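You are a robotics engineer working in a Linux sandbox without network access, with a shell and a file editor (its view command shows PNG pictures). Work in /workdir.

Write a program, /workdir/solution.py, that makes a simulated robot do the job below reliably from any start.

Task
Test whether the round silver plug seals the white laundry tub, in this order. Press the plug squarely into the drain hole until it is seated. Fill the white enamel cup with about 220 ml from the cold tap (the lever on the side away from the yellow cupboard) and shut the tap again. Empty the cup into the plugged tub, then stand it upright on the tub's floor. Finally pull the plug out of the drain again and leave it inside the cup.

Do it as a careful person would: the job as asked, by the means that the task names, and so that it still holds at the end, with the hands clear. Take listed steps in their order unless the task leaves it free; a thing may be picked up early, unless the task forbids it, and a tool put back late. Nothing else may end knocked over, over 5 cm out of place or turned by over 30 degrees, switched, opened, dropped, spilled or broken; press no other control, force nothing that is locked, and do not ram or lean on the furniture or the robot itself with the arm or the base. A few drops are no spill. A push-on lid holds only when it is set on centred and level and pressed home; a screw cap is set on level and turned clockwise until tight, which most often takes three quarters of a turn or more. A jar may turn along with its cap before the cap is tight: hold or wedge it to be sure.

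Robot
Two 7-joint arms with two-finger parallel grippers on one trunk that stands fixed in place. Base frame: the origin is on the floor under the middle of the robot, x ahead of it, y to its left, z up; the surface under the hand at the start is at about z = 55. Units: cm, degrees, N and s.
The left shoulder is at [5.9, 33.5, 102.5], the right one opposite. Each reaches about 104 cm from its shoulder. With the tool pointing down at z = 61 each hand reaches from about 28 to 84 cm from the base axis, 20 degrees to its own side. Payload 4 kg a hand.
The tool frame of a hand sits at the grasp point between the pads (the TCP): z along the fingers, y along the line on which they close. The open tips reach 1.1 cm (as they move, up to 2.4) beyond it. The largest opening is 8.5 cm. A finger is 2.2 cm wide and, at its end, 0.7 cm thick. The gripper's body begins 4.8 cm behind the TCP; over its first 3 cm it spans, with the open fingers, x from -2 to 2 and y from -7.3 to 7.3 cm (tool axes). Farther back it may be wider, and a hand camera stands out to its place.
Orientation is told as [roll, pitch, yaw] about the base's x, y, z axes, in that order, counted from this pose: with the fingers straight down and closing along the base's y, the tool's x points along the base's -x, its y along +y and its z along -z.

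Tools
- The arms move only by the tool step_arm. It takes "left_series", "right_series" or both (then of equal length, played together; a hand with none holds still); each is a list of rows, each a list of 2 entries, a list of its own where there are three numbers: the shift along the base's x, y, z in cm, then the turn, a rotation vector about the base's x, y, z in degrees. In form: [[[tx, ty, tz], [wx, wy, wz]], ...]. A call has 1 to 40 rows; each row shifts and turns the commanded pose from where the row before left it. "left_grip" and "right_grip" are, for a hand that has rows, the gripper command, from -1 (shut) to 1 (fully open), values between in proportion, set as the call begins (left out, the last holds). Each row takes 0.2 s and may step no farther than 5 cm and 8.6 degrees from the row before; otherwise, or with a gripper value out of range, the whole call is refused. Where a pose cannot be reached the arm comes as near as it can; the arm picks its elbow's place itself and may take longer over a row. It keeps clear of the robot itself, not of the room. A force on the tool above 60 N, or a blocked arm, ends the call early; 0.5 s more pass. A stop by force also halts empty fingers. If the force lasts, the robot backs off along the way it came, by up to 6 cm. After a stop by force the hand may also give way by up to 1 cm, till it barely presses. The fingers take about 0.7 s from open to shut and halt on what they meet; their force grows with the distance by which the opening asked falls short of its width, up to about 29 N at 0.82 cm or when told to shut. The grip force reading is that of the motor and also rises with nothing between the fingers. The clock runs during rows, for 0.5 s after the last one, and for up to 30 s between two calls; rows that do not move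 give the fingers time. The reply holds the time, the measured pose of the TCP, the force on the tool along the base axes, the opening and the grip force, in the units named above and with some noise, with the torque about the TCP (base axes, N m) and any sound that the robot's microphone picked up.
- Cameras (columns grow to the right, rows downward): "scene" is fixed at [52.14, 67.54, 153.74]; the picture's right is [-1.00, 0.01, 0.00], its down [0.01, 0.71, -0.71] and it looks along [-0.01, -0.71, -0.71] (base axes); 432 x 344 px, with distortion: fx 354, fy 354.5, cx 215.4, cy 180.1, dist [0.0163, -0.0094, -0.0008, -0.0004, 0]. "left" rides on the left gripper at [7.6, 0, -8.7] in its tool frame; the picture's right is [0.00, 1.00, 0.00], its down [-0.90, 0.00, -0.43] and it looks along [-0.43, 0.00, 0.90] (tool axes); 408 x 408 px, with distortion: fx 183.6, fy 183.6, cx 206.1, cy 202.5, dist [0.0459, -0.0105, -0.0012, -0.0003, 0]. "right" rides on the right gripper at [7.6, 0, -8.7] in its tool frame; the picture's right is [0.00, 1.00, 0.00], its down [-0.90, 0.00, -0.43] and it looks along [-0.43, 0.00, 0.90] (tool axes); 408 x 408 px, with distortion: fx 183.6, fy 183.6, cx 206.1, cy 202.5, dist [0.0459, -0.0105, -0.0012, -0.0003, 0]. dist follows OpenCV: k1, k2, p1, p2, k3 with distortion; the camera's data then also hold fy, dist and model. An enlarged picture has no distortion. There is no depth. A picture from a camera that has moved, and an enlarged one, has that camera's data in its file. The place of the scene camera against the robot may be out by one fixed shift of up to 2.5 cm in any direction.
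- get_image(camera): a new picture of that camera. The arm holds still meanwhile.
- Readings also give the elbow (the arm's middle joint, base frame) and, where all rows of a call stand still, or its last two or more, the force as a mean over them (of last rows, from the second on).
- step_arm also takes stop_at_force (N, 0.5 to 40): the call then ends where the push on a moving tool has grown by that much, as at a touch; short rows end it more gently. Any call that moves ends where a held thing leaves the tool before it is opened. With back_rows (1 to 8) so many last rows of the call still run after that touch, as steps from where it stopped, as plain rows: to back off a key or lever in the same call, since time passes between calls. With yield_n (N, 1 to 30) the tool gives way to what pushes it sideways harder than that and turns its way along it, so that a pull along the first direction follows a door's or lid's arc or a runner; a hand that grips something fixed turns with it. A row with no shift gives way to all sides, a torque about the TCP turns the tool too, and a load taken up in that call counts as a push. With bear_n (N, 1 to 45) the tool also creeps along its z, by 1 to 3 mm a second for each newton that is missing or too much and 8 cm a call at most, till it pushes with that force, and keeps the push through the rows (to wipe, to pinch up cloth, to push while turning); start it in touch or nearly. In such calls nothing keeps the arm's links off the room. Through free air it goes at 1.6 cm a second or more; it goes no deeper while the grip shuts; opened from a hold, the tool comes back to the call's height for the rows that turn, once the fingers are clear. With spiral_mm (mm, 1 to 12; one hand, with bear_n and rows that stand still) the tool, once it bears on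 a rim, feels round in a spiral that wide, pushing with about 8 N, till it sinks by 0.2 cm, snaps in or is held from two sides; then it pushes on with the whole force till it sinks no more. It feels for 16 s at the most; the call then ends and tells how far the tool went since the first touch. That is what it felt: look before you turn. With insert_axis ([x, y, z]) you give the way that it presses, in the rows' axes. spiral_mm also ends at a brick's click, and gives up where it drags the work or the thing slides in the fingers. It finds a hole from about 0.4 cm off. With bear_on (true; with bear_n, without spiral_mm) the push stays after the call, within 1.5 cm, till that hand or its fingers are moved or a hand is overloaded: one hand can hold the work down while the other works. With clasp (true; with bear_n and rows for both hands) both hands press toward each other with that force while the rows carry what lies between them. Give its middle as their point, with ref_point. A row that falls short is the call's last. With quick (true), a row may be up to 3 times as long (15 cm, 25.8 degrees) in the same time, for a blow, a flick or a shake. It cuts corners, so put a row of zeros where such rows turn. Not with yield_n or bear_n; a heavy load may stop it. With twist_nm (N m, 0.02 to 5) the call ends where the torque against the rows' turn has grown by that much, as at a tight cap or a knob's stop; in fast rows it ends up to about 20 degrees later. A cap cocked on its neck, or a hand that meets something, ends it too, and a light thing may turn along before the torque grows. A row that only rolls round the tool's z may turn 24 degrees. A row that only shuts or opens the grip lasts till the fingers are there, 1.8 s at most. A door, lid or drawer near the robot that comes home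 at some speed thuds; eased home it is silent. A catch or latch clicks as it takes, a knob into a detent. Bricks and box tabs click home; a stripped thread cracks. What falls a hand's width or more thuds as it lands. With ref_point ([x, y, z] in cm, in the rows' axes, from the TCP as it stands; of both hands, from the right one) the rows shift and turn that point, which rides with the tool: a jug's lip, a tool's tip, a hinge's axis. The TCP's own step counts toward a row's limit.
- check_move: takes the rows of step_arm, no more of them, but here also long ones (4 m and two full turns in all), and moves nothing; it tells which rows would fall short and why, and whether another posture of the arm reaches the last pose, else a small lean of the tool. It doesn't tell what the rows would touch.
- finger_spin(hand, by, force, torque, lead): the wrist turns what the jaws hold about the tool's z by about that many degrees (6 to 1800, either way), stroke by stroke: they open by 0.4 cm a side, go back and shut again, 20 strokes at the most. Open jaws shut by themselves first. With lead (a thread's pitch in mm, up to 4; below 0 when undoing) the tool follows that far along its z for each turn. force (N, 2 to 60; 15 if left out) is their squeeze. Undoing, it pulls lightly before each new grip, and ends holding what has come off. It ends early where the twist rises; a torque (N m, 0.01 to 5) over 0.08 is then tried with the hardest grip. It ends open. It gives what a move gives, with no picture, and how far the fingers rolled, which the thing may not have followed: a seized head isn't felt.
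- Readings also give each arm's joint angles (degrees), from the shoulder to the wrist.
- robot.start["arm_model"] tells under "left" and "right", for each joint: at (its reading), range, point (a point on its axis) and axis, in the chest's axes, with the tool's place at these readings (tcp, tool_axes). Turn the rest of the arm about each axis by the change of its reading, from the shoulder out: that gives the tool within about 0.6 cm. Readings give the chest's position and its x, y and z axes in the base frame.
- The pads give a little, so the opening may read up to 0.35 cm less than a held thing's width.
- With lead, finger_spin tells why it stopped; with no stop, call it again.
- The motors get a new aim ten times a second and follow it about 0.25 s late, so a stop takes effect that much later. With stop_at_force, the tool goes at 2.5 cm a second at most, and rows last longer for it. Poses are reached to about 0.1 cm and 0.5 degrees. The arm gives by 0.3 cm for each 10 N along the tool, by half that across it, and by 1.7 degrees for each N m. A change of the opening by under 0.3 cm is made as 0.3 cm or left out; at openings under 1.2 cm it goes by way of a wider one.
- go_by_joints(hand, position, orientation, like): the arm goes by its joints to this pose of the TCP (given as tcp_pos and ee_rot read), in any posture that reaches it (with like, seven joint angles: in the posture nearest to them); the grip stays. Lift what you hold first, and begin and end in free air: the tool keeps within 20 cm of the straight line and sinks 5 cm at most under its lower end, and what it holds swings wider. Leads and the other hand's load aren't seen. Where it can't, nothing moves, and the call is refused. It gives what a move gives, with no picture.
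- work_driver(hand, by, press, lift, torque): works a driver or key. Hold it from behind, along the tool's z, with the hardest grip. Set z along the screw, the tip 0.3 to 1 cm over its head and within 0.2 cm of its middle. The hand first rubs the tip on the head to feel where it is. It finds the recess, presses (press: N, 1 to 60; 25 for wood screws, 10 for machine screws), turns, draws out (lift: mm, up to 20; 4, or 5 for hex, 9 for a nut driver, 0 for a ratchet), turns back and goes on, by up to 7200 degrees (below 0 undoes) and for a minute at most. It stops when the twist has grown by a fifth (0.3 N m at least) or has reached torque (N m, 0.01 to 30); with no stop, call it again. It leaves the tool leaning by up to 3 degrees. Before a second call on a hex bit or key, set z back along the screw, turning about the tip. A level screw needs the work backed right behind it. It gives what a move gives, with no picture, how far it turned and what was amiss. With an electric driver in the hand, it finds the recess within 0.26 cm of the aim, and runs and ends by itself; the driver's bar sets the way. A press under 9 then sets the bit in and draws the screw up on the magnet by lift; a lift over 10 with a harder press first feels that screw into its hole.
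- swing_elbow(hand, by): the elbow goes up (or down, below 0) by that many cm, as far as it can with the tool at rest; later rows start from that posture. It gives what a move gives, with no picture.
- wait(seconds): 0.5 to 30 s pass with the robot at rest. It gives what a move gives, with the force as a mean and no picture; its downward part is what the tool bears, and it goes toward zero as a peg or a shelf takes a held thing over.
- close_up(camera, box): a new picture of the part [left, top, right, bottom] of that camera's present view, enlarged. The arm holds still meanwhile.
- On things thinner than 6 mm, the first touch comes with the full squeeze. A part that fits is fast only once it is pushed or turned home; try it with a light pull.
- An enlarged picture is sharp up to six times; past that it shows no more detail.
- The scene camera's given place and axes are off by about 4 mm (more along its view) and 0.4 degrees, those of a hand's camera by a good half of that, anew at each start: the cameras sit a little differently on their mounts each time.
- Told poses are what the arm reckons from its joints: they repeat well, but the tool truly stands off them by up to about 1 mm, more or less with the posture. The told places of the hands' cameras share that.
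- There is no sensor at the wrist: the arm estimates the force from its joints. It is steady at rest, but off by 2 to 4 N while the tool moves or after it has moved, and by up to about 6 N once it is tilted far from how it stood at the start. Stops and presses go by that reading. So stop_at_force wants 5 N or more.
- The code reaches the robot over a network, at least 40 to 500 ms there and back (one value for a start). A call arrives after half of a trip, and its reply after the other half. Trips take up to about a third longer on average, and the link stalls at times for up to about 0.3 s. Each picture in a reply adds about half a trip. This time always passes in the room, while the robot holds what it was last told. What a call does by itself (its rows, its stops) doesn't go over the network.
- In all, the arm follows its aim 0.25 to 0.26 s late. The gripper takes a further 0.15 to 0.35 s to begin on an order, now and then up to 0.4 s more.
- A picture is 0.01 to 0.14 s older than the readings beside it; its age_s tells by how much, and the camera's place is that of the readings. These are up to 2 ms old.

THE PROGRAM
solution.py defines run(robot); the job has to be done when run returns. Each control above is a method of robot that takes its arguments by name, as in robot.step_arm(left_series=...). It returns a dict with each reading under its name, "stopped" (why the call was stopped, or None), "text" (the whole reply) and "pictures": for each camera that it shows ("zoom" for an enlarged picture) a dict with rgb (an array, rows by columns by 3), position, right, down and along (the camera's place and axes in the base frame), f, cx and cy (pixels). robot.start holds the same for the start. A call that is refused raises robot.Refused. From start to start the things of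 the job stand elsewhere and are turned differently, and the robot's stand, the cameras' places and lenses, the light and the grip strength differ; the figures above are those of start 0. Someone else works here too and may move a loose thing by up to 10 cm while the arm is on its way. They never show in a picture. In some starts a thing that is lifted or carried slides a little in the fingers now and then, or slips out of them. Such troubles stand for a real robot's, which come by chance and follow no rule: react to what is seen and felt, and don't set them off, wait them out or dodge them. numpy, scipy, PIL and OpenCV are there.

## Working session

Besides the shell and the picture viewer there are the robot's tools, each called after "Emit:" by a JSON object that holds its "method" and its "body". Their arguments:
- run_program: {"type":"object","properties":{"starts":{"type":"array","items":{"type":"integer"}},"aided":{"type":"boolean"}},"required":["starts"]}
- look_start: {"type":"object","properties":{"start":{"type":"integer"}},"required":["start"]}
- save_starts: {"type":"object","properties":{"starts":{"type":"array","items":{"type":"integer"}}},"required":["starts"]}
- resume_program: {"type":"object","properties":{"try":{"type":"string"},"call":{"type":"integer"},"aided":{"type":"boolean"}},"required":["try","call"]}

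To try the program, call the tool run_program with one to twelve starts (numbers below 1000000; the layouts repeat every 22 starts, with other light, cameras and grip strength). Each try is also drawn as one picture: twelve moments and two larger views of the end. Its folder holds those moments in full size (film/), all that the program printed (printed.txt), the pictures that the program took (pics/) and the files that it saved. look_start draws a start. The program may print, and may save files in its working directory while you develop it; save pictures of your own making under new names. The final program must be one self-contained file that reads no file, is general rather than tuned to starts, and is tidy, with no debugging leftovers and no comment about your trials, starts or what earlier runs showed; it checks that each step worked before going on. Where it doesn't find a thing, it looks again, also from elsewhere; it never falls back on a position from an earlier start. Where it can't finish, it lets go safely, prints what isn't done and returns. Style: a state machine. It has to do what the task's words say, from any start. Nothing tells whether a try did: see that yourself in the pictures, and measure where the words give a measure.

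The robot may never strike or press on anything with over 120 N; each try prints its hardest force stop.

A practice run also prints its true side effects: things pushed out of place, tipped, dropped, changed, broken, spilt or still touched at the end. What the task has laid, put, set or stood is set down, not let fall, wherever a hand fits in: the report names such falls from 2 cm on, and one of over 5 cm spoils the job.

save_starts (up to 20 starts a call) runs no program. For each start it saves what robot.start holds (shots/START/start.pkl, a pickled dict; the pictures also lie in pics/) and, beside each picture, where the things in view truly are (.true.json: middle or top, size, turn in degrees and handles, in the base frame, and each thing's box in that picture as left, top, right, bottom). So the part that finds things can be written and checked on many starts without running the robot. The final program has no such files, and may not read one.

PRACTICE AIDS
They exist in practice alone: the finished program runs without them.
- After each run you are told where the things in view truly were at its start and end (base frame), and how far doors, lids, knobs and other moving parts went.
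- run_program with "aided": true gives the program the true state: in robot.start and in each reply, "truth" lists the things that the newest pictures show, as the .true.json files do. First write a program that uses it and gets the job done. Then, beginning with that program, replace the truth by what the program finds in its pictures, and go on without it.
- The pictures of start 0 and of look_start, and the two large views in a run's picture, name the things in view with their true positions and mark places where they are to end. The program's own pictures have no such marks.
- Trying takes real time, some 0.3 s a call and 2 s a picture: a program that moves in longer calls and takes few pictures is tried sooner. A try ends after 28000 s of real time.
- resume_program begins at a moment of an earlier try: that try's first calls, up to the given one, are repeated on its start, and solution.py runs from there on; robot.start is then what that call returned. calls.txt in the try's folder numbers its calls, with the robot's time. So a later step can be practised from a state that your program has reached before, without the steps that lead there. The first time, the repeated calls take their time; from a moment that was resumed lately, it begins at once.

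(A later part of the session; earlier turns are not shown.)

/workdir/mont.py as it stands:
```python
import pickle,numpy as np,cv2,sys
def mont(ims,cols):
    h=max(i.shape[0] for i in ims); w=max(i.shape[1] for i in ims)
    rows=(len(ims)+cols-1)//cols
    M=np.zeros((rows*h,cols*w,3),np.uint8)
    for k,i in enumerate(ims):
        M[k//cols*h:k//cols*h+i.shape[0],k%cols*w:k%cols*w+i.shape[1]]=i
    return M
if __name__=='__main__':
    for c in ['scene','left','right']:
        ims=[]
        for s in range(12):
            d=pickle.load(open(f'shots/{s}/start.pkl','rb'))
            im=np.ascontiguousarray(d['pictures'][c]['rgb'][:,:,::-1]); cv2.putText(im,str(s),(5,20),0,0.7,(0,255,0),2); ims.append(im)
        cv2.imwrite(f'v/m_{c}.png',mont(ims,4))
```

View /workdir/v/m_scene.png

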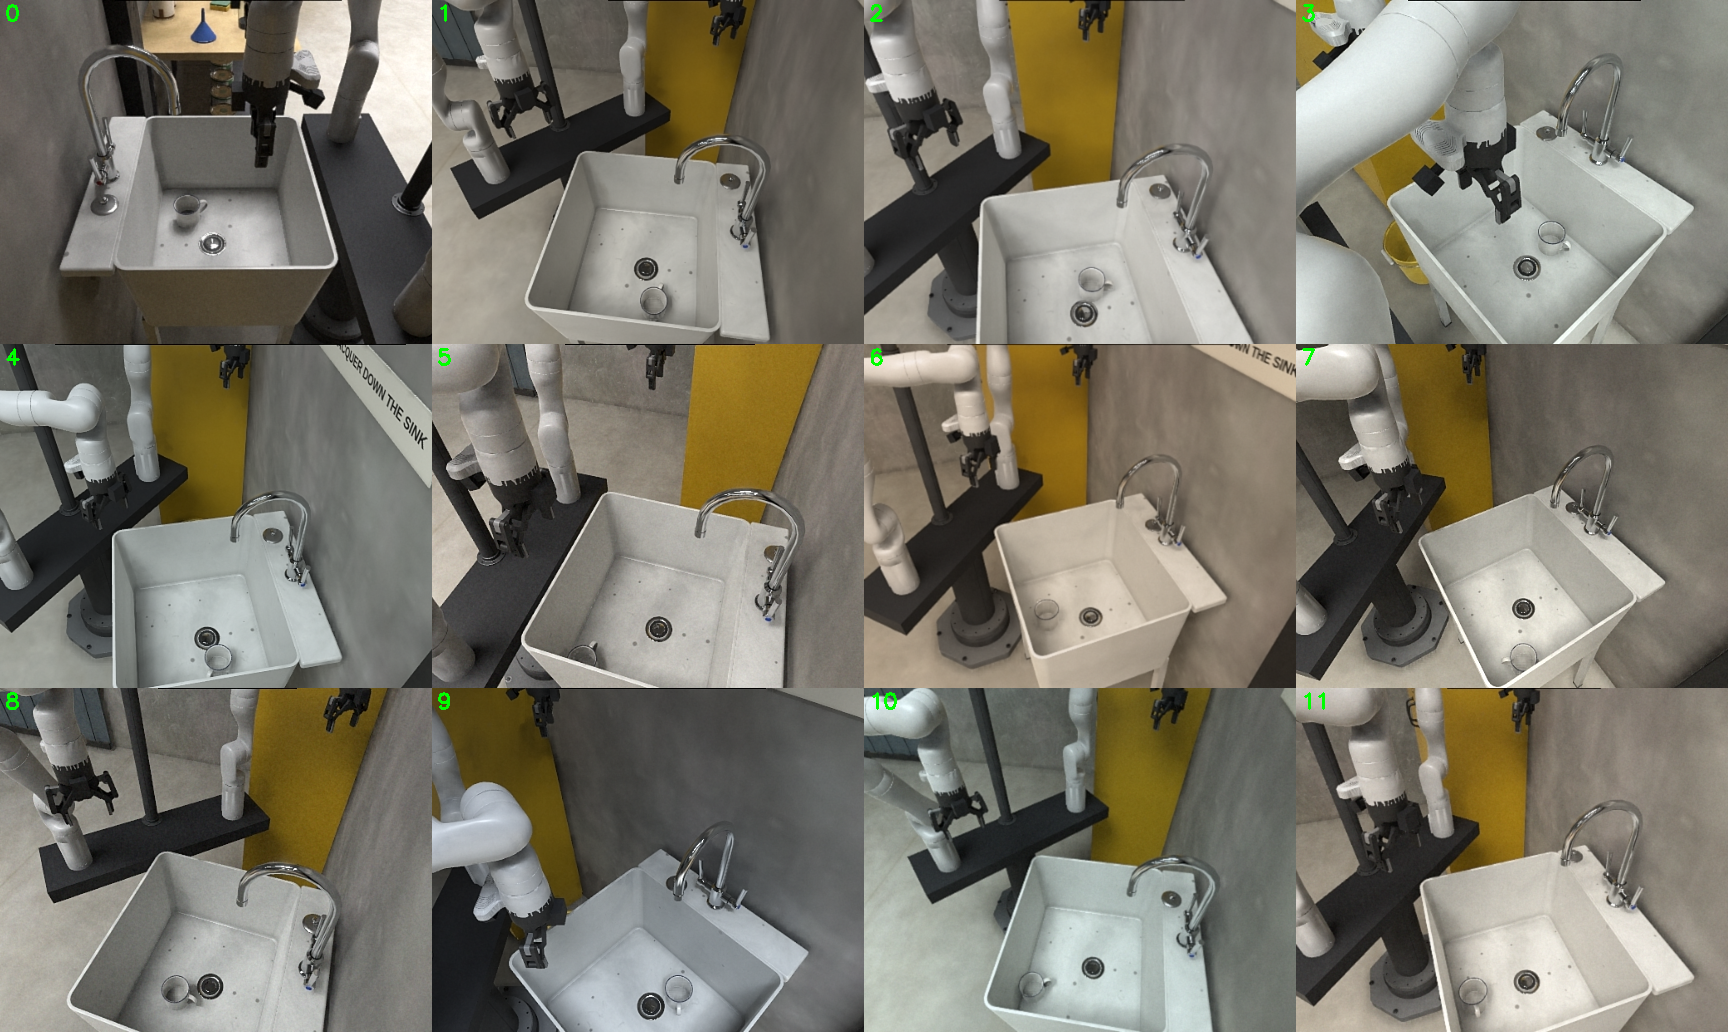

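View /workdir/v/m_right.png

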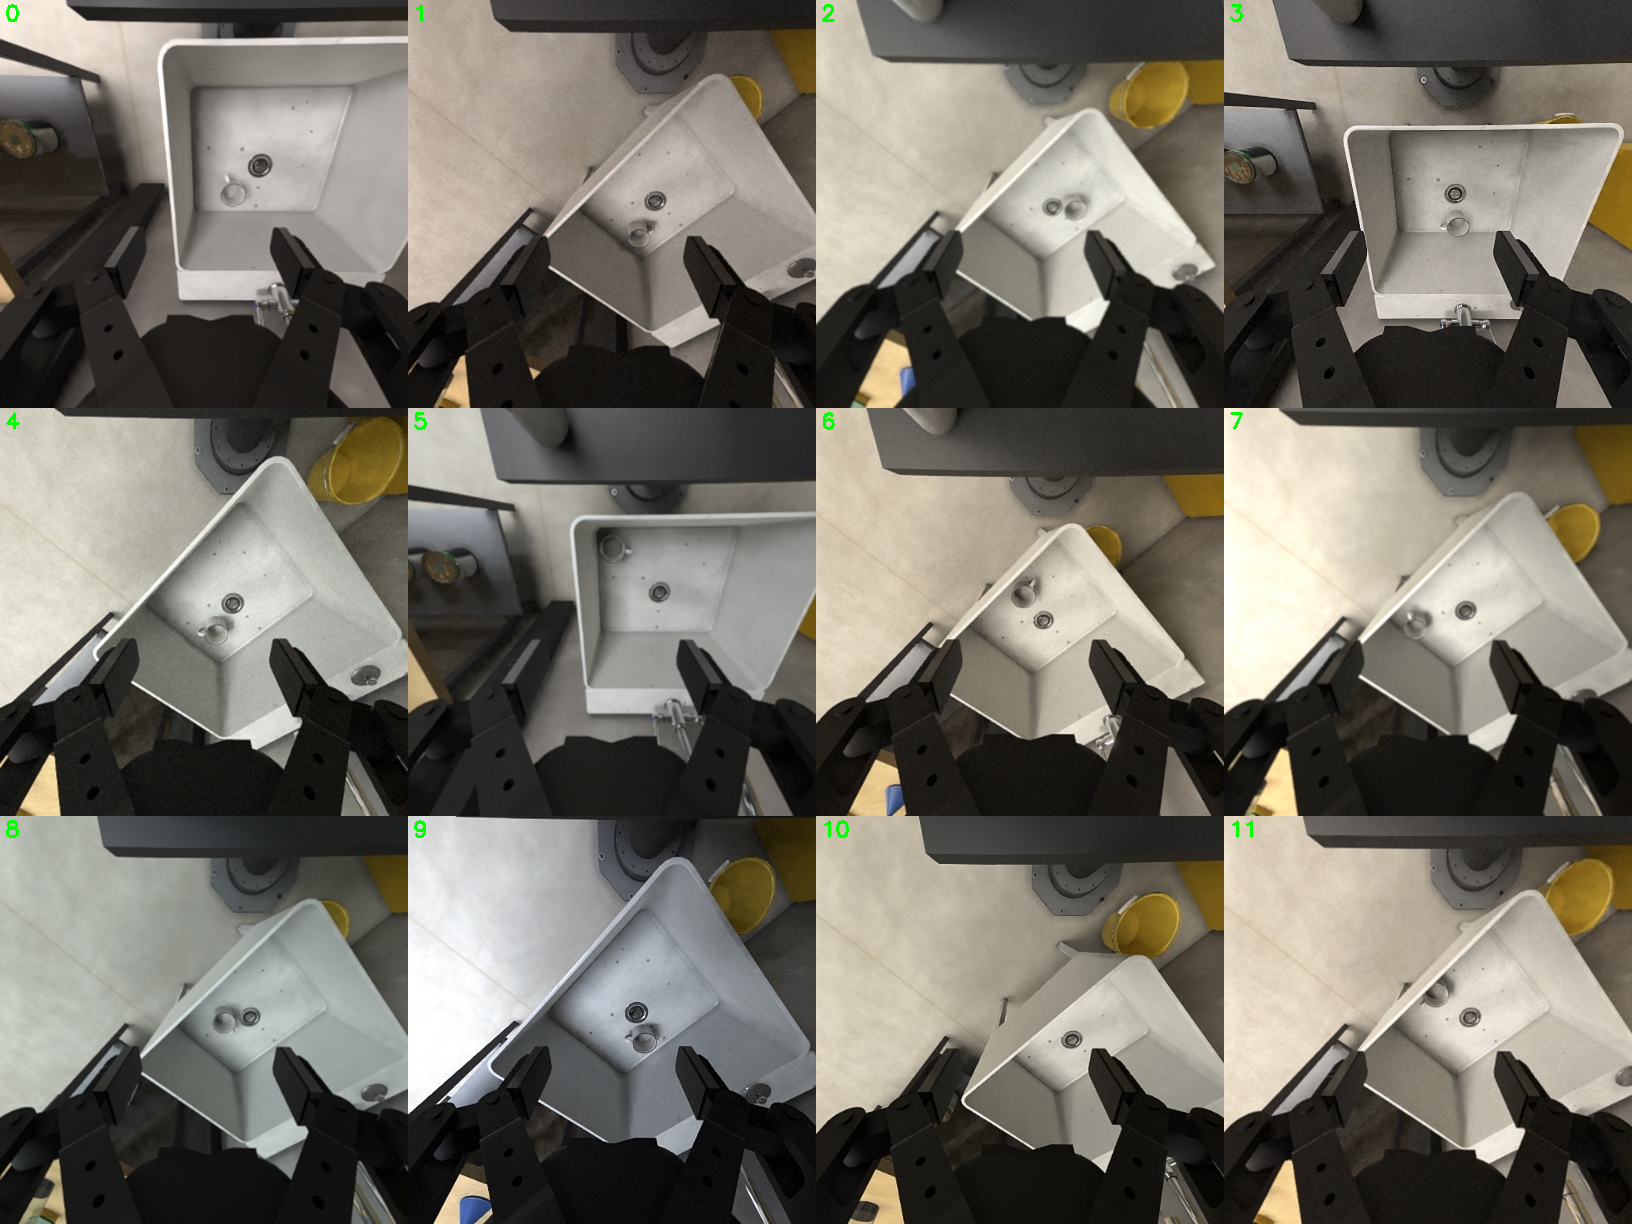

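View /workdir/v/m_left.png

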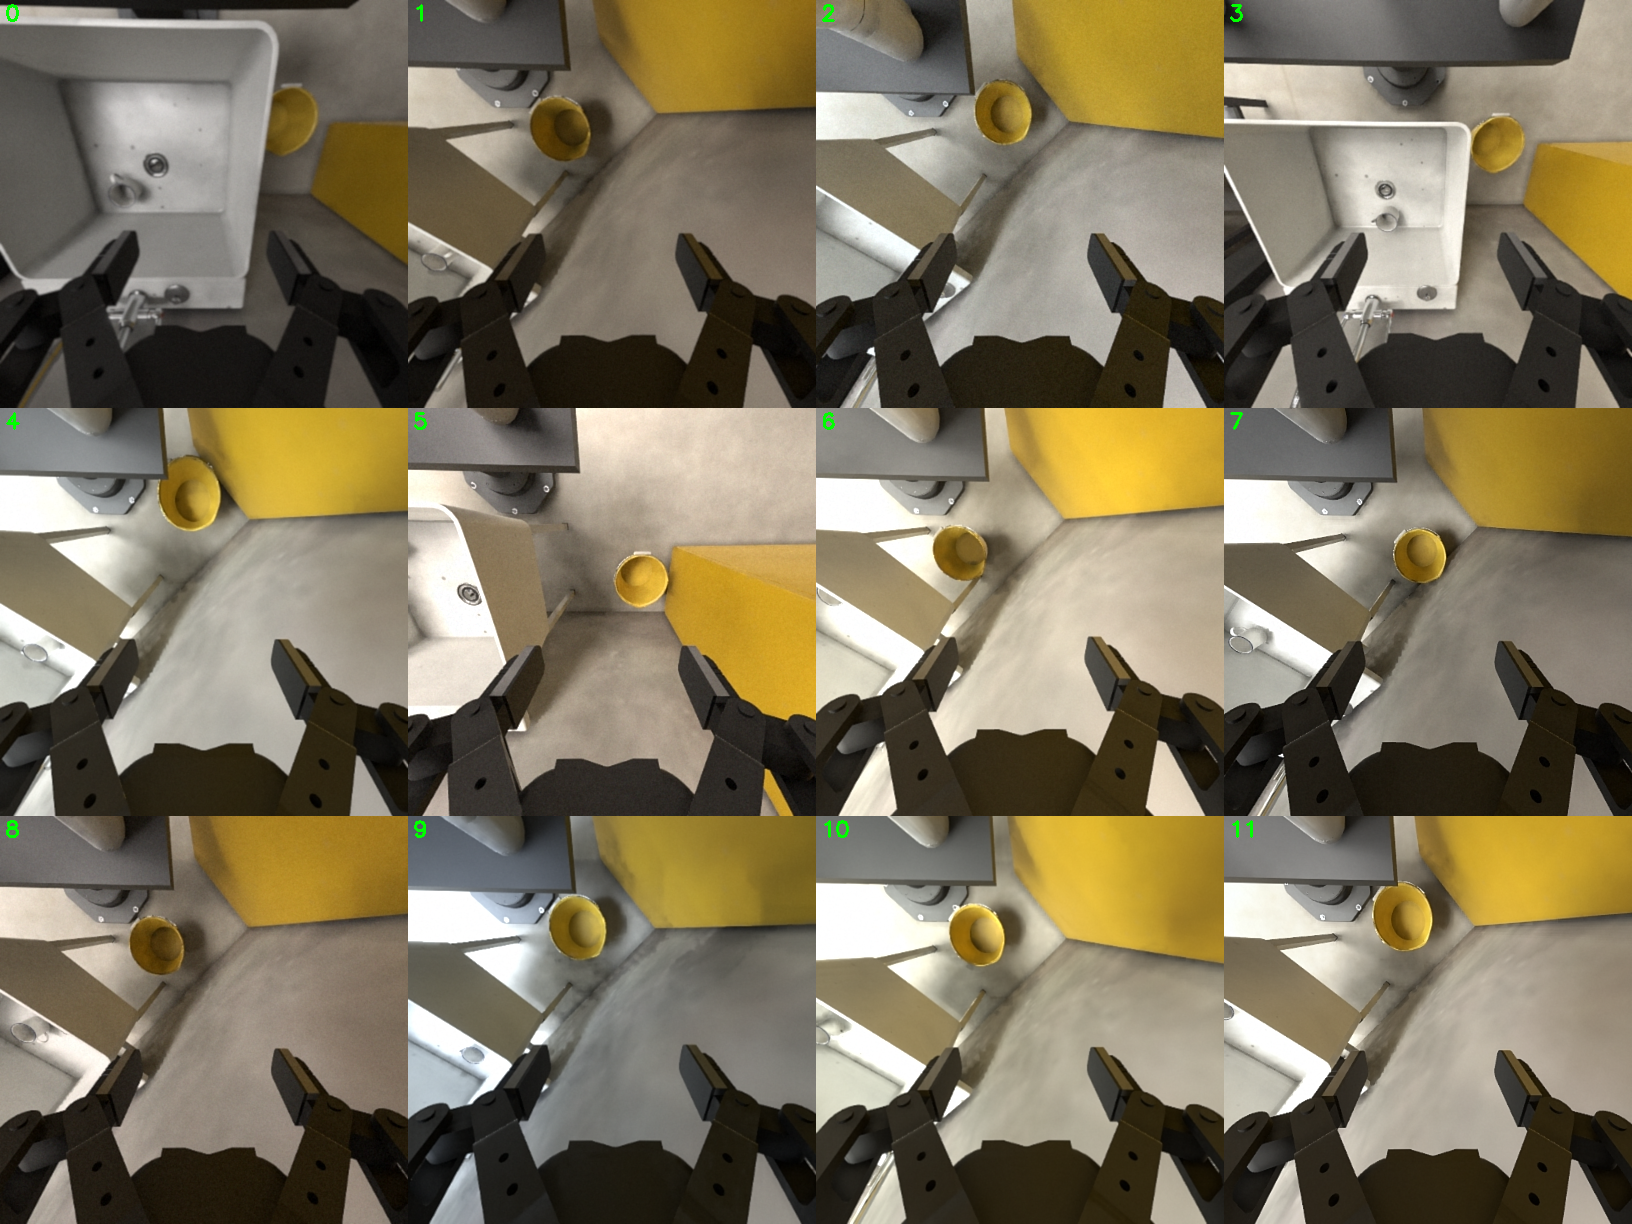

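```bash
cd /workdir; cat > lib0.py <<'E'
import numpy as np, pickle
from scipy.spatial.transform import Rotation as Rot
R0=np.diag([-1.,1,-1])
def Rof(rpy): return Rot.from_euler('xyz',rpy,degrees=True).as_matrix()@R0
def rpyof(R): return Rot.from_matrix(R@R0).as_euler('xyz',degrees=True)
def rv(v): return Rot.from_rotvec(np.radians(v)).as_matrix()
def project(pic,P):
    d=np.atleast_2d(P)-pic['position']
    z=d@pic['along']; x=d@pic['right']/z; y=d@pic['down']/z
    if 'dist' in pic:
        k1,k2,p1,p2,k3=pic['dist']; r=x*x+y*y; g=1+k1*r+k2*r*r+k3*r**3
        x,y=x*g+2*p1*x*y+p2*(r+2*x*x), y*g+p1*(r+2*y*y)+2*p2*x*y
    return np.c_[pic['f']*x+pic['cx'],pic.get('fy',pic['f'])*y+pic['cy']]
class Bot:
    def __init__(s,robot):
        s.r=robot; s.last=robot.start; s.n=0
        s.cmd={h:(np.array(s.last[h+'_tcp_pos']),Rof(s.last[h+'_ee_rot'])) for h in('left','right')}
    def sync(s,h): s.cmd[h]=(np.array(s.last[h+'_tcp_pos']),Rof(s.last[h+'_ee_rot']))
    def show(s,h,tag=''):
        l=s.last
        print(tag,'t',l['clock'],l[h+'_tcp_pos'],l[h+'_ee_rot'],'F',l[h+'_wrist_force'],'T',l[h+'_ft_torque'],'w',l[h+'_width'],l[h+'_grasp_force'],'q',l[h+'_joint angles'],'el',l[h+'_elbow'],'stopped',l['stopped'])
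    def move(s,h,p=None,R=None,grip=None,step=3.,ang=6.,minrows=1,**kw):
        p0,Rc=s.cmd[h]
        p=p0 if p is None else np.array(p,float); R=Rc if R is None else R
        w=np.degrees(Rot.from_matrix(R@Rc.T).as_rotvec()); d=p-p0
        n=int(max(minrows,np.ceil(np.linalg.norm(d)/step),np.ceil(np.linalg.norm(w)/ang)))
        row=[(d/n).tolist(),(w/n).tolist()]
        while n>0:
            k=min(n,40); n-=k
            a={h+'_series':[row]*k}
            if grip is not None: a[h+'_grip']=grip
            s.last=s.r.step_arm(**a,**kw)
            if s.last['stopped']: break
        s.cmd[h]=(p,R)
        if s.last['stopped'] or kw: s.sync(h)
        s.show(h,'move')
        return s.last
    def pic(s,cam,name):
        r=s.r.get_image(camera=cam); s.last=r; p=r['pictures'][cam]; s.save(p,name); return p
    def zoom(s,cam,box,name):
        r=s.r.close_up(camera=cam,box=[int(b) for b in box]); s.last=r; p=r['pictures']['zoom']; s.save(p,name); return p
    def zoomat(s,cam,pic,P,half,name):
        c=project(pic,P)[0]; H,W=pic['rgb'].shape[:2]
        c=np.clip(c,half,[W-half,H-half])
        return s.zoom(cam,[c[0]-half,c[1]-half,c[0]+half,c[1]+half],name)
    def save(s,p,name): pickle.dump(p,open(name+'.pkl','wb'))
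E
cat > solution.py <<'E'
import sys; sys.path.insert(0,'/workdir')
from lib0 import *
import os
def run(robot):
    print(os.getcwd(), [m for m in dir(robot) if not m.startswith('_')])
    b=Bot(robot)
    sc=robot.start['pictures']['scene']
    b.zoomat('scene',sc,[77.6,10.1,87.3],20,'plug_s')
    print(b.last['text'])
    b.zoomat('scene',sc,[78.5,0,93],45,'tap_s')
    b.zoomat('scene',sc,[51.3,0,55],25,'drain_s')
    b.zoomat('scene',sc,[58.4,-11,59],25,'cup_s')
    b.move('left',[62,20,104],Rof([0,0,0]))
    print(b.last['text'], b.last['pictures'].keys())
    b.move('left',[66,16,93],Rof([0,-35,-15]))
    p=b.pic('left','plug_l0')
    b.zoomat('left',p,[77.6,10.1,87.3],45,'plug_l1')
    b.move('left',[60,20,105],Rof([0,0,0]))
    b.move('right',[48,-2,100],Rof([0,0,0]))
    b.move('right',[48,-2,70],Rof([0,0,0]))
    p=b.pic('right','dr0')
    b.zoomat('right',p,[51.3,0,55],45,'dr1')
    b.zoomat('right',p,[58.4,-11,59],70,'cup1')
    b.move('right',[48,-2,100],Rof([0,0,0]))
    b.move('right',[62,-12,97],Rof([0,-50,20]))
    p=b.pic('right','tap0')
    b.zoomat('right',p,[78.5,-3,93],70,'tap1')
E
```

```text
(no output)
```

Emit:
{"method": "run_program", "body": {"starts": [0], "aided": true}}

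```text
start 0: the program ran to its end; ended at 22 s after 18 calls; force stops 0; side effects: none; picture: runs/003_start0/film.png
truly, at the start (base frame, cm): plug middle [77.6, 10.1, 87.3], turned -138.0 degrees; laundry tub plug hole top [51.3, 0.0, 55.0], turned -90.0 degrees; mixing cup middle [58.4, -11.0, 59.0], turned -158.0 degrees; laundry tub middle [54.4, 0.0, 43.0], turned -90.0 degrees; laundry tub inside top [48.3, 0.0, 55.0], turned -90.0 degrees; tap spout middle [70.7, 0.0, 113.0], turned to 0.0 degrees (shut 0.0, open 60.0); hot tap middle [78.5, 6.4, 93.1], turned to 0.0 degrees (shut 0.0, open 85.0); cold tap middle [78.5, -6.4, 93.1], turned to -0.0 degrees (shut 0.0, open 85.0)
truly, at the end (base frame, cm): plug middle [77.6, 10.1, 87.3], turned -138.0 degrees; laundry tub plug hole top [51.3, 0.0, 55.0], turned -90.0 degrees; mixing cup middle [58.4, -11.0, 59.0], turned -158.0 degrees; laundry tub middle [54.4, 0.0, 43.0], turned -90.0 degrees; laundry tub inside top [48.3, 0.0, 55.0], turned -90.0 degrees; cold tap middle [78.5, -6.4, 93.1], turned to -0.0 degrees (shut 0.0, open 85.0); tap spout middle [70.7, 0.0, 113.0], turned to 0.0 degrees (shut 0.0, open 60.0); hot tap middle [78.5, 6.4, 93.1], turned to 0.0 degrees (shut 0.0, open 85.0)
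truly, parts that move: tap spout turns from 0 (shut) to 60 (open) degrees: 0 at the start, 0 to 0 on the way, 0 at the end; hot tap turns from 0 (shut) to 85 (open) degrees: 0 at the start, 0 to 0 on the way, 0 at the end; cold tap turns from 0 (shut) to 85 (open) degrees: -0 at the start, -0 to -0 on the way, -0 at the end
/workdir/runs/003_start0 ['Refused', 'start']
8.60 times; it has an f, cx and cy of its own
move t 3.3 [61.95, 20.06, 104.03] [0.0, 0.2, 0.1] F [0.4, 0.0, -1.7] T [-0.21, 0.02, 0.08] w 8.51 0.1 q [-2.2, 42.9, -38.2, 51.5, 24.8, 92.3, 153.1] el [34.29, 34.71, 133.58] stopped None
clock: 3.3
left_tcp_pos: [61.95, 20.06, 104.03]
left_ee_rot: [0.0, 0.2, 0.1]
left_wrist_force: [0.4, 0.0, -1.7]
left_ft_torque: [-0.21, 0.02, 0.08]
left_width: 8.51
left_grasp_force: 0.1
left_joint angles: [-2.2, 42.9, -38.2, 51.5, 24.8, 92.3, 153.1]
left_elbow: [34.29, 34.71, 133.58]
right_tcp_pos: [41.48, -19.94, 113.77]
right_ee_rot: [0.0, -0.2, 0.0]
right_wrist_force: [0.0, 0.2, -0.4]
right_ft_torque: [0.0, -0.07, 0.06]
right_width: 8.51
right_grasp_force: 0.1
right_joint angles: [-19.9, 14.3, -53.1, 79.1, 11.5, 92.0, 148.1]
right_elbow: [14.99, -37.11, 143.39]
left joints allow a turn about the tool's z of: [30.0, -360.0]
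chest position: [0.01, 0.01, 102.48]
chest axes: [[1.0, 0.0, 0.0], [0.0, 1.0, 0.0], [0.0, 0.0, 1.0]] dict_keys([])
move t 5.4 [65.93, 16.13, 93.12] [0.3, -34.7, -15.0] F [-1.5, -0.1, 1.2] T [-0.23, -0.25, 0.2] w 8.51 0.1 q [-2.4, 32.8, -27.5, 100.3, 49.5, 20.8, 135.8] el [28.49, 34.51, 138.01] stopped None
move t 8.2 [59.91, 20.01, 105.04] [-0.2, 0.0, 0.1] F [-0.5, 0.1, -1.0] T [-0.38, -0.08, 0.01] w 8.51 0.0 q [-3.3, 39.4, -38.0, 56.2, 22.8, 90.7, 152.4] el [32.3, 35.19, 135.29] stopped None
move t 10.7 [47.96, -1.99, 99.99] [0.0, -0.1, 0.0] F [0.0, -0.8, -0.7] T [0.17, 0.08, 0.05] w 8.51 0.1 q [12.5, 38.1, -45.8, 72.0, 26.7, 80.4, 123.7] el [31.18, -28.2, 135.89] stopped None
move t 13.4 [47.93, -2.03, 69.92] [0.1, -0.1, 0.1] F [-0.5, 0.4, 0.4] T [-0.1, -0.03, 0.03] w 8.51 0.0 q [17.8, 60.2, -32.1, 90.1, 43.0, 42.5, 110.5] el [40.8, -22.5, 123.7] stopped None
move t 17.1 [47.91, -2.02, 100.01] [0.2, -0.2, 0.0] F [1.2, -0.4, -0.6] T [0.07, 0.26, -0.08] w 8.51 0.0 q [12.3, 38.0, -46.1, 72.2, 26.8, 80.2, 123.6] el [31.1, -28.3, 135.88] stopped None
move t 21.1 [62.01, -11.94, 97.03] [0.1, -50.1, 20.0] F [-0.8, -0.4, -1.1] T [0.02, -0.08, -0.24] w 8.51 0.0 q [-1.5, 26.1, -29.8, 117.3, 133.1, 17.0, 51.8] el [24.2, -34.11, 140.4] stopped None
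```

```bash
cd /workdir; ls -R runs/003_start0; cat runs/003_start0/calls.txt; cat > vp.py <<'E'
import sys,pickle,cv2,numpy as np
from mont import mont
def load(f):
    return pickle.load(open(f,'rb'))
if __name__=='__main__':
    cols=int(sys.argv[1]); size=int(sys.argv[2]); ims=[]
    for f in sys.argv[3:]:
        im=np.ascontiguousarray(load(f)['rgb'][:,:,::-1]) if f.endswith('pkl') else cv2.imread(f)
        k=size/max(im.shape[:2]); im=cv2.resize(im,None,fx=k,fy=k,interpolation=cv2.INTER_CUBIC if k>1 else cv2.INTER_AREA)
        cv2.putText(im,'/'.join(f.split('/')[-2:])[-32:],(3,14),0,0.45,(0,255,0),1); ims.append(im)
    cv2.imwrite('/workdir/v/o.png',mont(ims,cols))
E
d=runs/003_start0; python3 vp.py 3 520 $d/plug_s.pkl $d/tap_s.pkl $d/drain_s.pkl $d/plug_l0.pkl $d/plug_l1.pkl $d/dr1.pkl $d/cup1.pkl $d/tap0.pkl $d/tap1.pkl; python3 -c "
import pickle
p=pickle.load(open('$d/plug_l1.pkl','rb')); print({k:(v if k!='rgb' else v.shape) for k,v in p.items()})"
```

```text
runs/003_start0:
calls.txt
cup1.pkl
cup_s.pkl
dr0.pkl
dr1.pkl
drain_s.pkl
film
film.png
pics
plug_l0.pkl
plug_l1.pkl
plug_s.pkl
printed.txt
solution.py
tap0.pkl
tap1.pkl
tap_s.pkl

runs/003_start0/film:
00_0s.png
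01_0s.png
02_5s.png
03_5s.png
04_5s.png
05_11s.png
06_11s.png
07_17s.png
08_17s.png
09_17s.png
10_22s.png
11_22s.png

runs/003_start0/pics:
000_left.json
000_left.png
000_right.json
000_right.png
000_scene.json
000_scene.png
001_zoom.json
001_zoom.png
002_zoom.json
002_zoom.png
003_zoom.json
003_zoom.png
004_zoom.json
004_zoom.png
008_left.json
008_left.png
009_zoom.json
009_zoom.png
014_right.json
014_right.png
015_zoom.json
015_zoom.png
016_zoom.json
016_zoom.png
020_right.json
020_right.png
021_zoom.json
021_zoom.png
1 0.1 s close_up
2 0.5 s close_up
3 0.8 s close_up
4 1.1 s close_up
5 3.3 s step_arm
6 5.4 s step_arm
7 5.7 s get_image
8 6.0 s close_up
9 8.2 s step_arm
10 10.7 s step_arm
11 13.4 s step_arm
12 13.6 s get_image
13 13.9 s close_up
14 14.2 s close_up
15 17.1 s step_arm
16 21.1 s step_arm
17 21.3 s get_image
18 21.6 s close_up
{'position': array([55.13, 18.93, 95.93]), 'right': array([0.2575, 0.9663, 0.0063]), 'down': array([ 0.4785, -0.1332,  0.8679]), 'along': array([ 0.8394, -0.2204, -0.4967]), 'f': 836.4, 'cx': 299.2, 'cy': 57.1, 'age_s': 0.069, 'rgb': (408, 408, 3)}
```

View /workdir/v/o.png

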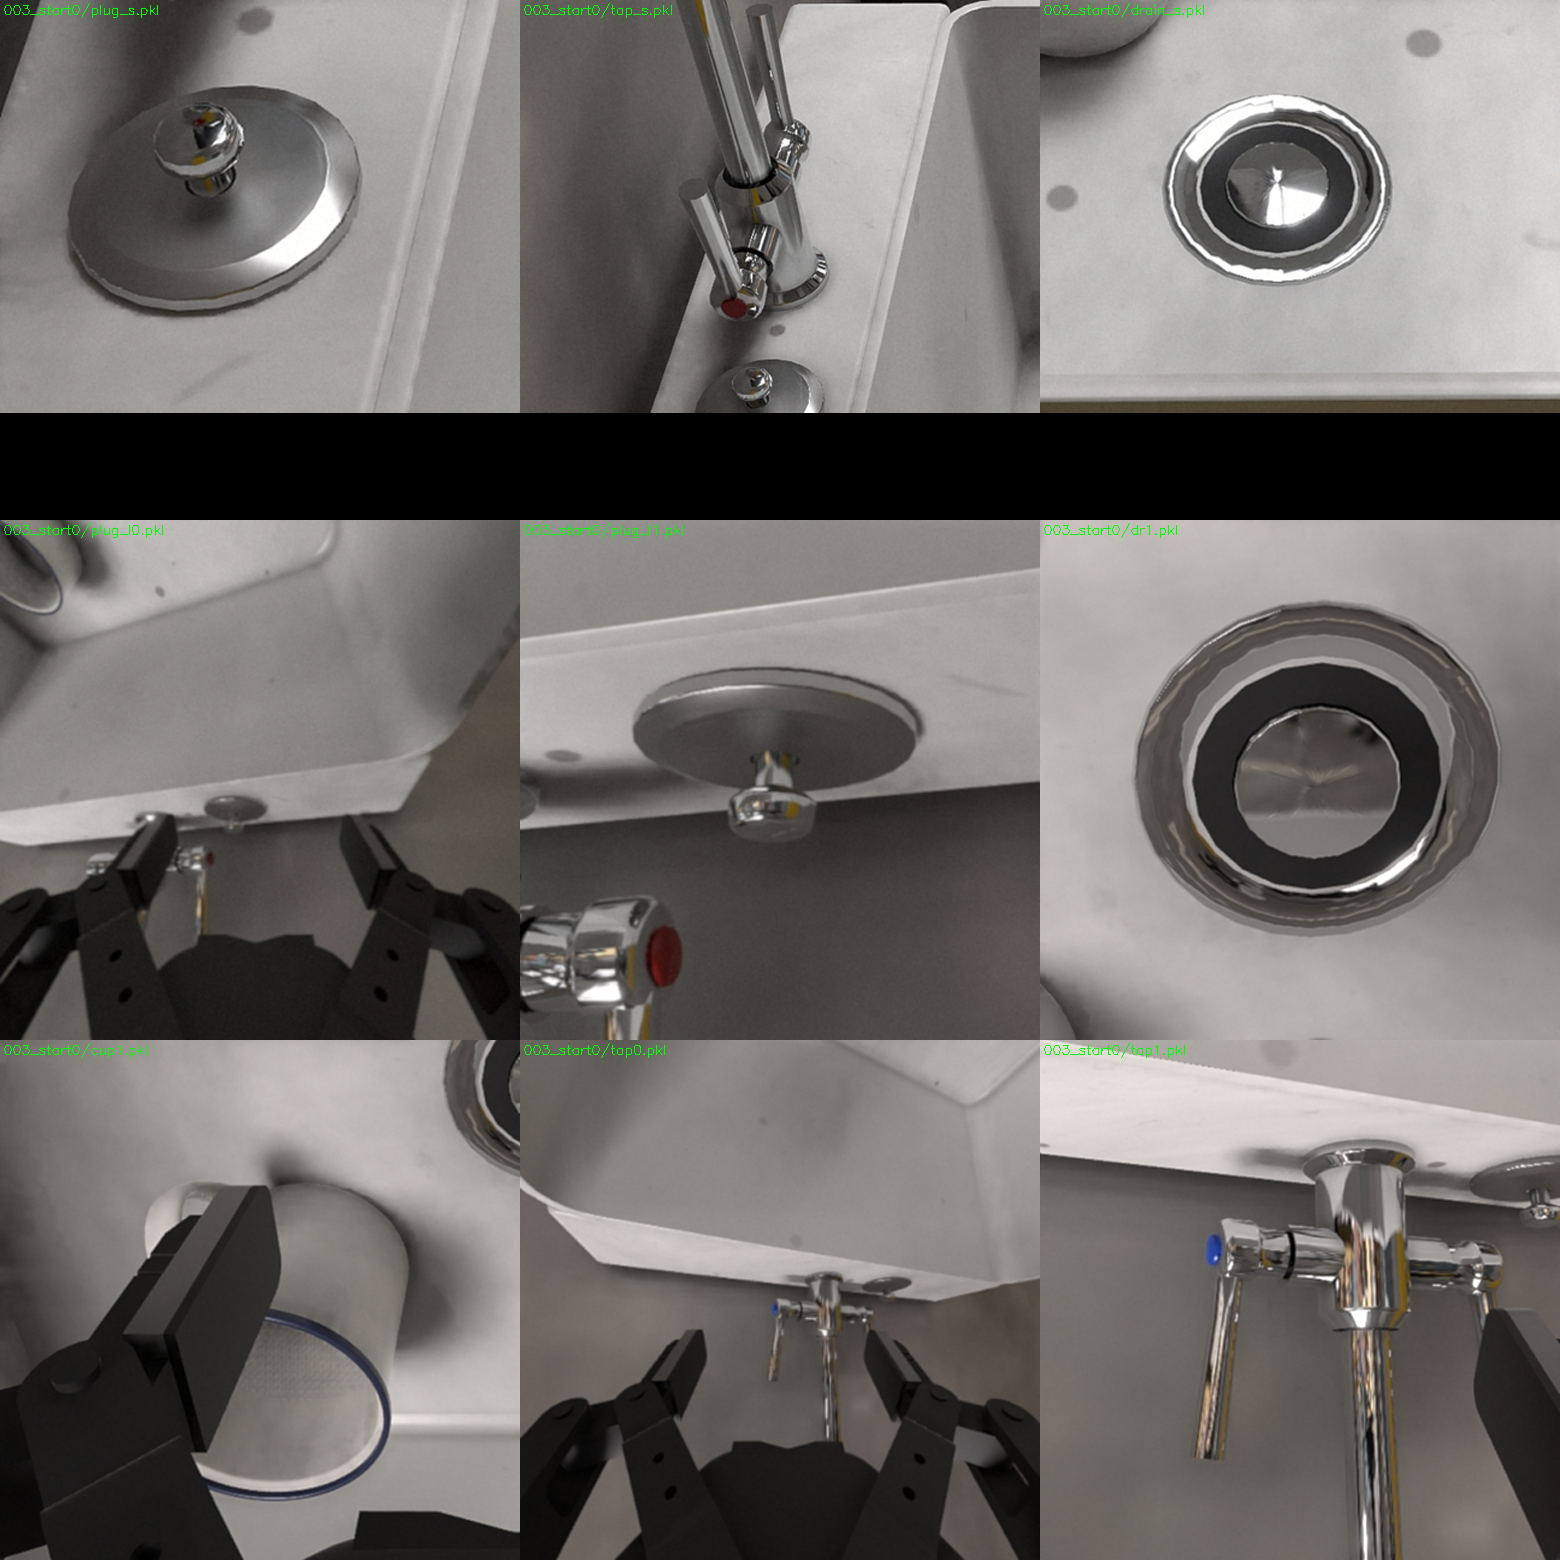

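```bash
cd /workdir; cat >> lib0.py <<'E'
def tool(az,tilt,roll=0):
    "fingers lean by tilt from straight down toward the azimuth az; camera underneath at roll 0"
    return rv([0,0,az])@rv([0,-tilt,0])@R0@rv([0,0,roll])
def truth(r):
    return {t['name']:t for t in r.get('truth',[])}
E
cat > solution.py <<'E'
import sys; sys.path.insert(0,'/workdir')
from lib0 import *
def run(robot):
    b=Bot(robot); h='left'
    print(robot.start['truth'])
    sc=robot.start['pictures']['scene']
    b.move('right',[30,-40,115])
    knob=np.array([80.2,12.9,88.25]); R=tool(-10,25); z=R[:,2]
    b.move(h,knob-z*12,R,grip=0.0)
    p=b.pic(h,'a0')
    b.move(h,knob-z*1.7,step=1.5)
    b.move(h,grip=-1,minrows=4); print(b.last['text'])
    p=b.pic(h,'a1'); b.zoomat(h,p,knob,50,'a2'); b.zoomat('scene',sc,knob,25,'a3')
    b.move(h,knob-z*1.7+[0,0,4],step=1.5)
    print(robot.wait(seconds=2)['text'])
    b.move(h,[60,10,96])
    kn=np.array([56.3,-5,57.25]); R=tool(-40,25); z=R[:,2]
    b.move(h,kn-z*1.7+[0,0,25],R)
    b.move(h,kn-z*1.7+[0,0,2])
    p=b.pic(h,'b0'); b.zoomat(h,p,kn,70,'b1'); print(truth(b.last).get('plug'))
    for k in range(14):
        b.move(h,b.cmd[h][0]+[0,0,-0.25],minrows=1)
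        print([l for l in b.last['text'].split('\n') if not l.startswith(('left','right','chest','clock'))])
        if b.last[h+'_wrist_force'][2]>35: break
    p=b.pic(h,'b2'); b.zoomat(h,p,kn,70,'b3'); print(truth(b.last).get('plug'))
    b.zoomat('scene',sc,kn,25,'b4')
    for k in range(12):
        b.move(h,b.cmd[h][0]+[0,0,0.2],minrows=1)
        print([l for l in b.last['text'].split('\n') if not l.startswith(('left','right','chest','clock'))])
    p=b.pic(h,'b5'); print(truth(b.last).get('plug'))
E
```

```text
(no output)
```

Emit:
{"method": "run_program", "body": {"starts": [3], "aided": true}}

```text
start 3: the program ran to its end; ended at 56 s after 45 calls; force stops 0; side effects: none; picture: runs/004_start3/film.png
truly, at the start (base frame, cm): plug middle [80.2, 12.9, 87.3], turned -152.0 degrees; laundry tub plug hole top [56.3, -5.0, 55.0], turned -90.0 degrees; mixing cup middle [68.0, -5.5, 59.0], turned -77.0 degrees; laundry tub middle [59.5, -5.0, 43.0], turned -90.0 degrees; laundry tub inside top [53.3, -5.0, 55.0], turned -90.0 degrees; tap spout middle [75.7, -5.0, 113.0], turned to 0.0 degrees (shut 0.0, open 60.0)
truly, at the end (base frame, cm): plug middle [79.9, 12.8, 87.3], turned -154.0 degrees; laundry tub plug hole top [56.3, -5.0, 55.0], turned -90.0 degrees; mixing cup middle [68.0, -5.5, 59.0], turned -77.0 degrees; laundry tub middle [59.5, -5.0, 43.0], turned -90.0 degrees; laundry tub inside top [53.3, -5.0, 55.0], turned -90.0 degrees; hot tap middle [83.5, 1.4, 93.1], turned to 0.0 degrees (shut 0.0, open 85.0)
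truly, parts that move: tap spout turns from 0 (shut) to 60 (open) degrees: 0 at the start, 0 to 0 on the way, 0 at the end; hot tap turns from 0 (shut) to 85 (open) degrees: 0 at the start, 0 to 0 on the way, 0 at the end; cold tap turns from 0 (shut) to 85 (open) degrees: -0 at the start, -0 to -0 on the way, -0 at the end
handles': [[79.9, 12.8, 88.2]]}
move t 44.2 [55.74, -4.59, 57.6] [0.1, -25.1, -40.0] F [-1.3, 1.4, 5.4] T [-0.15, -0.08, -0.15] w 0.0 21.5 q [39.0, 71.7, 4.4, 91.2, 30.8, -9.3, 149.9] el [37.4, 8.29, 115.69] stopped None
[]
move t 45.2 [55.74, -4.59, 57.61] [0.1, -25.1, -40.0] F [0.2, 0.4, 1.7] T [-0.17, -0.1, -0.16] w 0.0 21.7 q [39.0, 71.7, 4.4, 91.2, 30.8, -9.3, 149.9] el [37.4, 8.29, 115.69] stopped None
[]
move t 46.3 [55.73, -4.58, 57.83] [0.1, -25.1, -40.0] F [0.8, 1.1, -0.8] T [-0.39, -0.12, -0.31] w 0.0 21.1 q [39.0, 71.4, 4.4, 91.4, 30.9, -9.2, 149.9] el [37.29, 8.3, 115.92] stopped None
[]
move t 47.3 [55.73, -4.58, 58.04] [0.1, -25.1, -40.0] F [0.6, 0.6, -0.2] T [-0.2, -0.03, -0.17] w 0.0 21.6 q [38.9, 71.1, 4.3, 91.5, 31.0, -9.0, 149.8] el [37.28, 8.4, 116.0] stopped None
[]
move t 48.4 [55.72, -4.56, 58.22] [0.1, -25.1, -40.0] F [0.7, 0.6, -0.9] T [-0.16, -0.1, -0.16] w 0.0 22.1 q [38.9, 70.9, 4.2, 91.7, 31.1, -8.9, 149.8] el [37.29, 8.49, 116.2] stopped None
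[]
move t 49.4 [55.73, -4.59, 58.44] [0.1, -25.1, -40.0] F [0.5, 0.1, -2.4] T [-0.15, -0.23, -0.11] w 0.0 21.7 q [38.8, 70.6, 4.1, 91.8, 31.2, -8.8, 149.8] el [37.32, 8.51, 116.4] stopped None
[]
move t 50.5 [55.72, -4.58, 58.65] [0.1, -25.1, -40.0] F [0.5, 0.5, -2.8] T [-0.23, -0.25, -0.07] w 0.0 22.6 q [38.8, 70.3, 4.0, 91.9, 31.3, -8.6, 149.7] el [37.21, 8.6, 116.59] stopped None
[]
move t 51.5 [55.73, -4.57, 58.86] [0.1, -25.1, -40.0] F [1.2, 0.0, -2.9] T [-0.29, -0.16, -0.11] w 0.0 21.5 q [38.7, 70.0, 4.0, 92.1, 31.4, -8.5, 149.7] el [37.2, 8.7, 116.8] stopped None
[]
move t 52.6 [55.73, -4.57, 59.1] [0.1, -25.1, -40.0] F [0.7, -0.1, -2.4] T [-0.28, -0.17, -0.06] w 0.0 21.9 q [38.7, 69.8, 3.9, 92.3, 31.5, -8.4, 149.7] el [37.21, 8.72, 117.0] stopped None
[]
move t 53.6 [55.72, -4.55, 59.26] [0.1, -25.1, -40.0] F [0.2, -0.4, -2.6] T [-0.28, -0.23, -0.1] w 0.0 21.2 q [38.6, 69.5, 3.8, 92.4, 31.6, -8.2, 149.7] el [37.08, 8.79, 117.2] stopped None
[]
move t 54.7 [55.7, -4.56, 59.45] [0.1, -25.1, -40.0] F [-0.3, -0.5, -2.7] T [-0.31, -0.31, -0.11] w 0.0 21.9 q [38.5, 69.3, 3.7, 92.5, 31.7, -8.1, 149.6] el [37.12, 8.9, 117.29] stopped None
[]
move t 55.8 [55.7, -4.54, 59.67] [0.1, -25.1, -40.0] F [-0.5, 0.0, -2.6] T [-0.34, -0.31, -0.16] w 0.0 22.2 q [38.5, 69.0, 3.6, 92.7, 31.8, -8.0, 149.6] el [37.1, 8.99, 117.51] stopped None
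[]
{'name': 'plug', 'centre': [79.9, 12.8, 87.3], 'size': [6.8, 6.8, 2.7], 'yaw': -154.0, 'tilt': 0, 'foot_top_z': [86.0, 88.7], 'handles': [[79.9, 12.8, 88.2]]}
```

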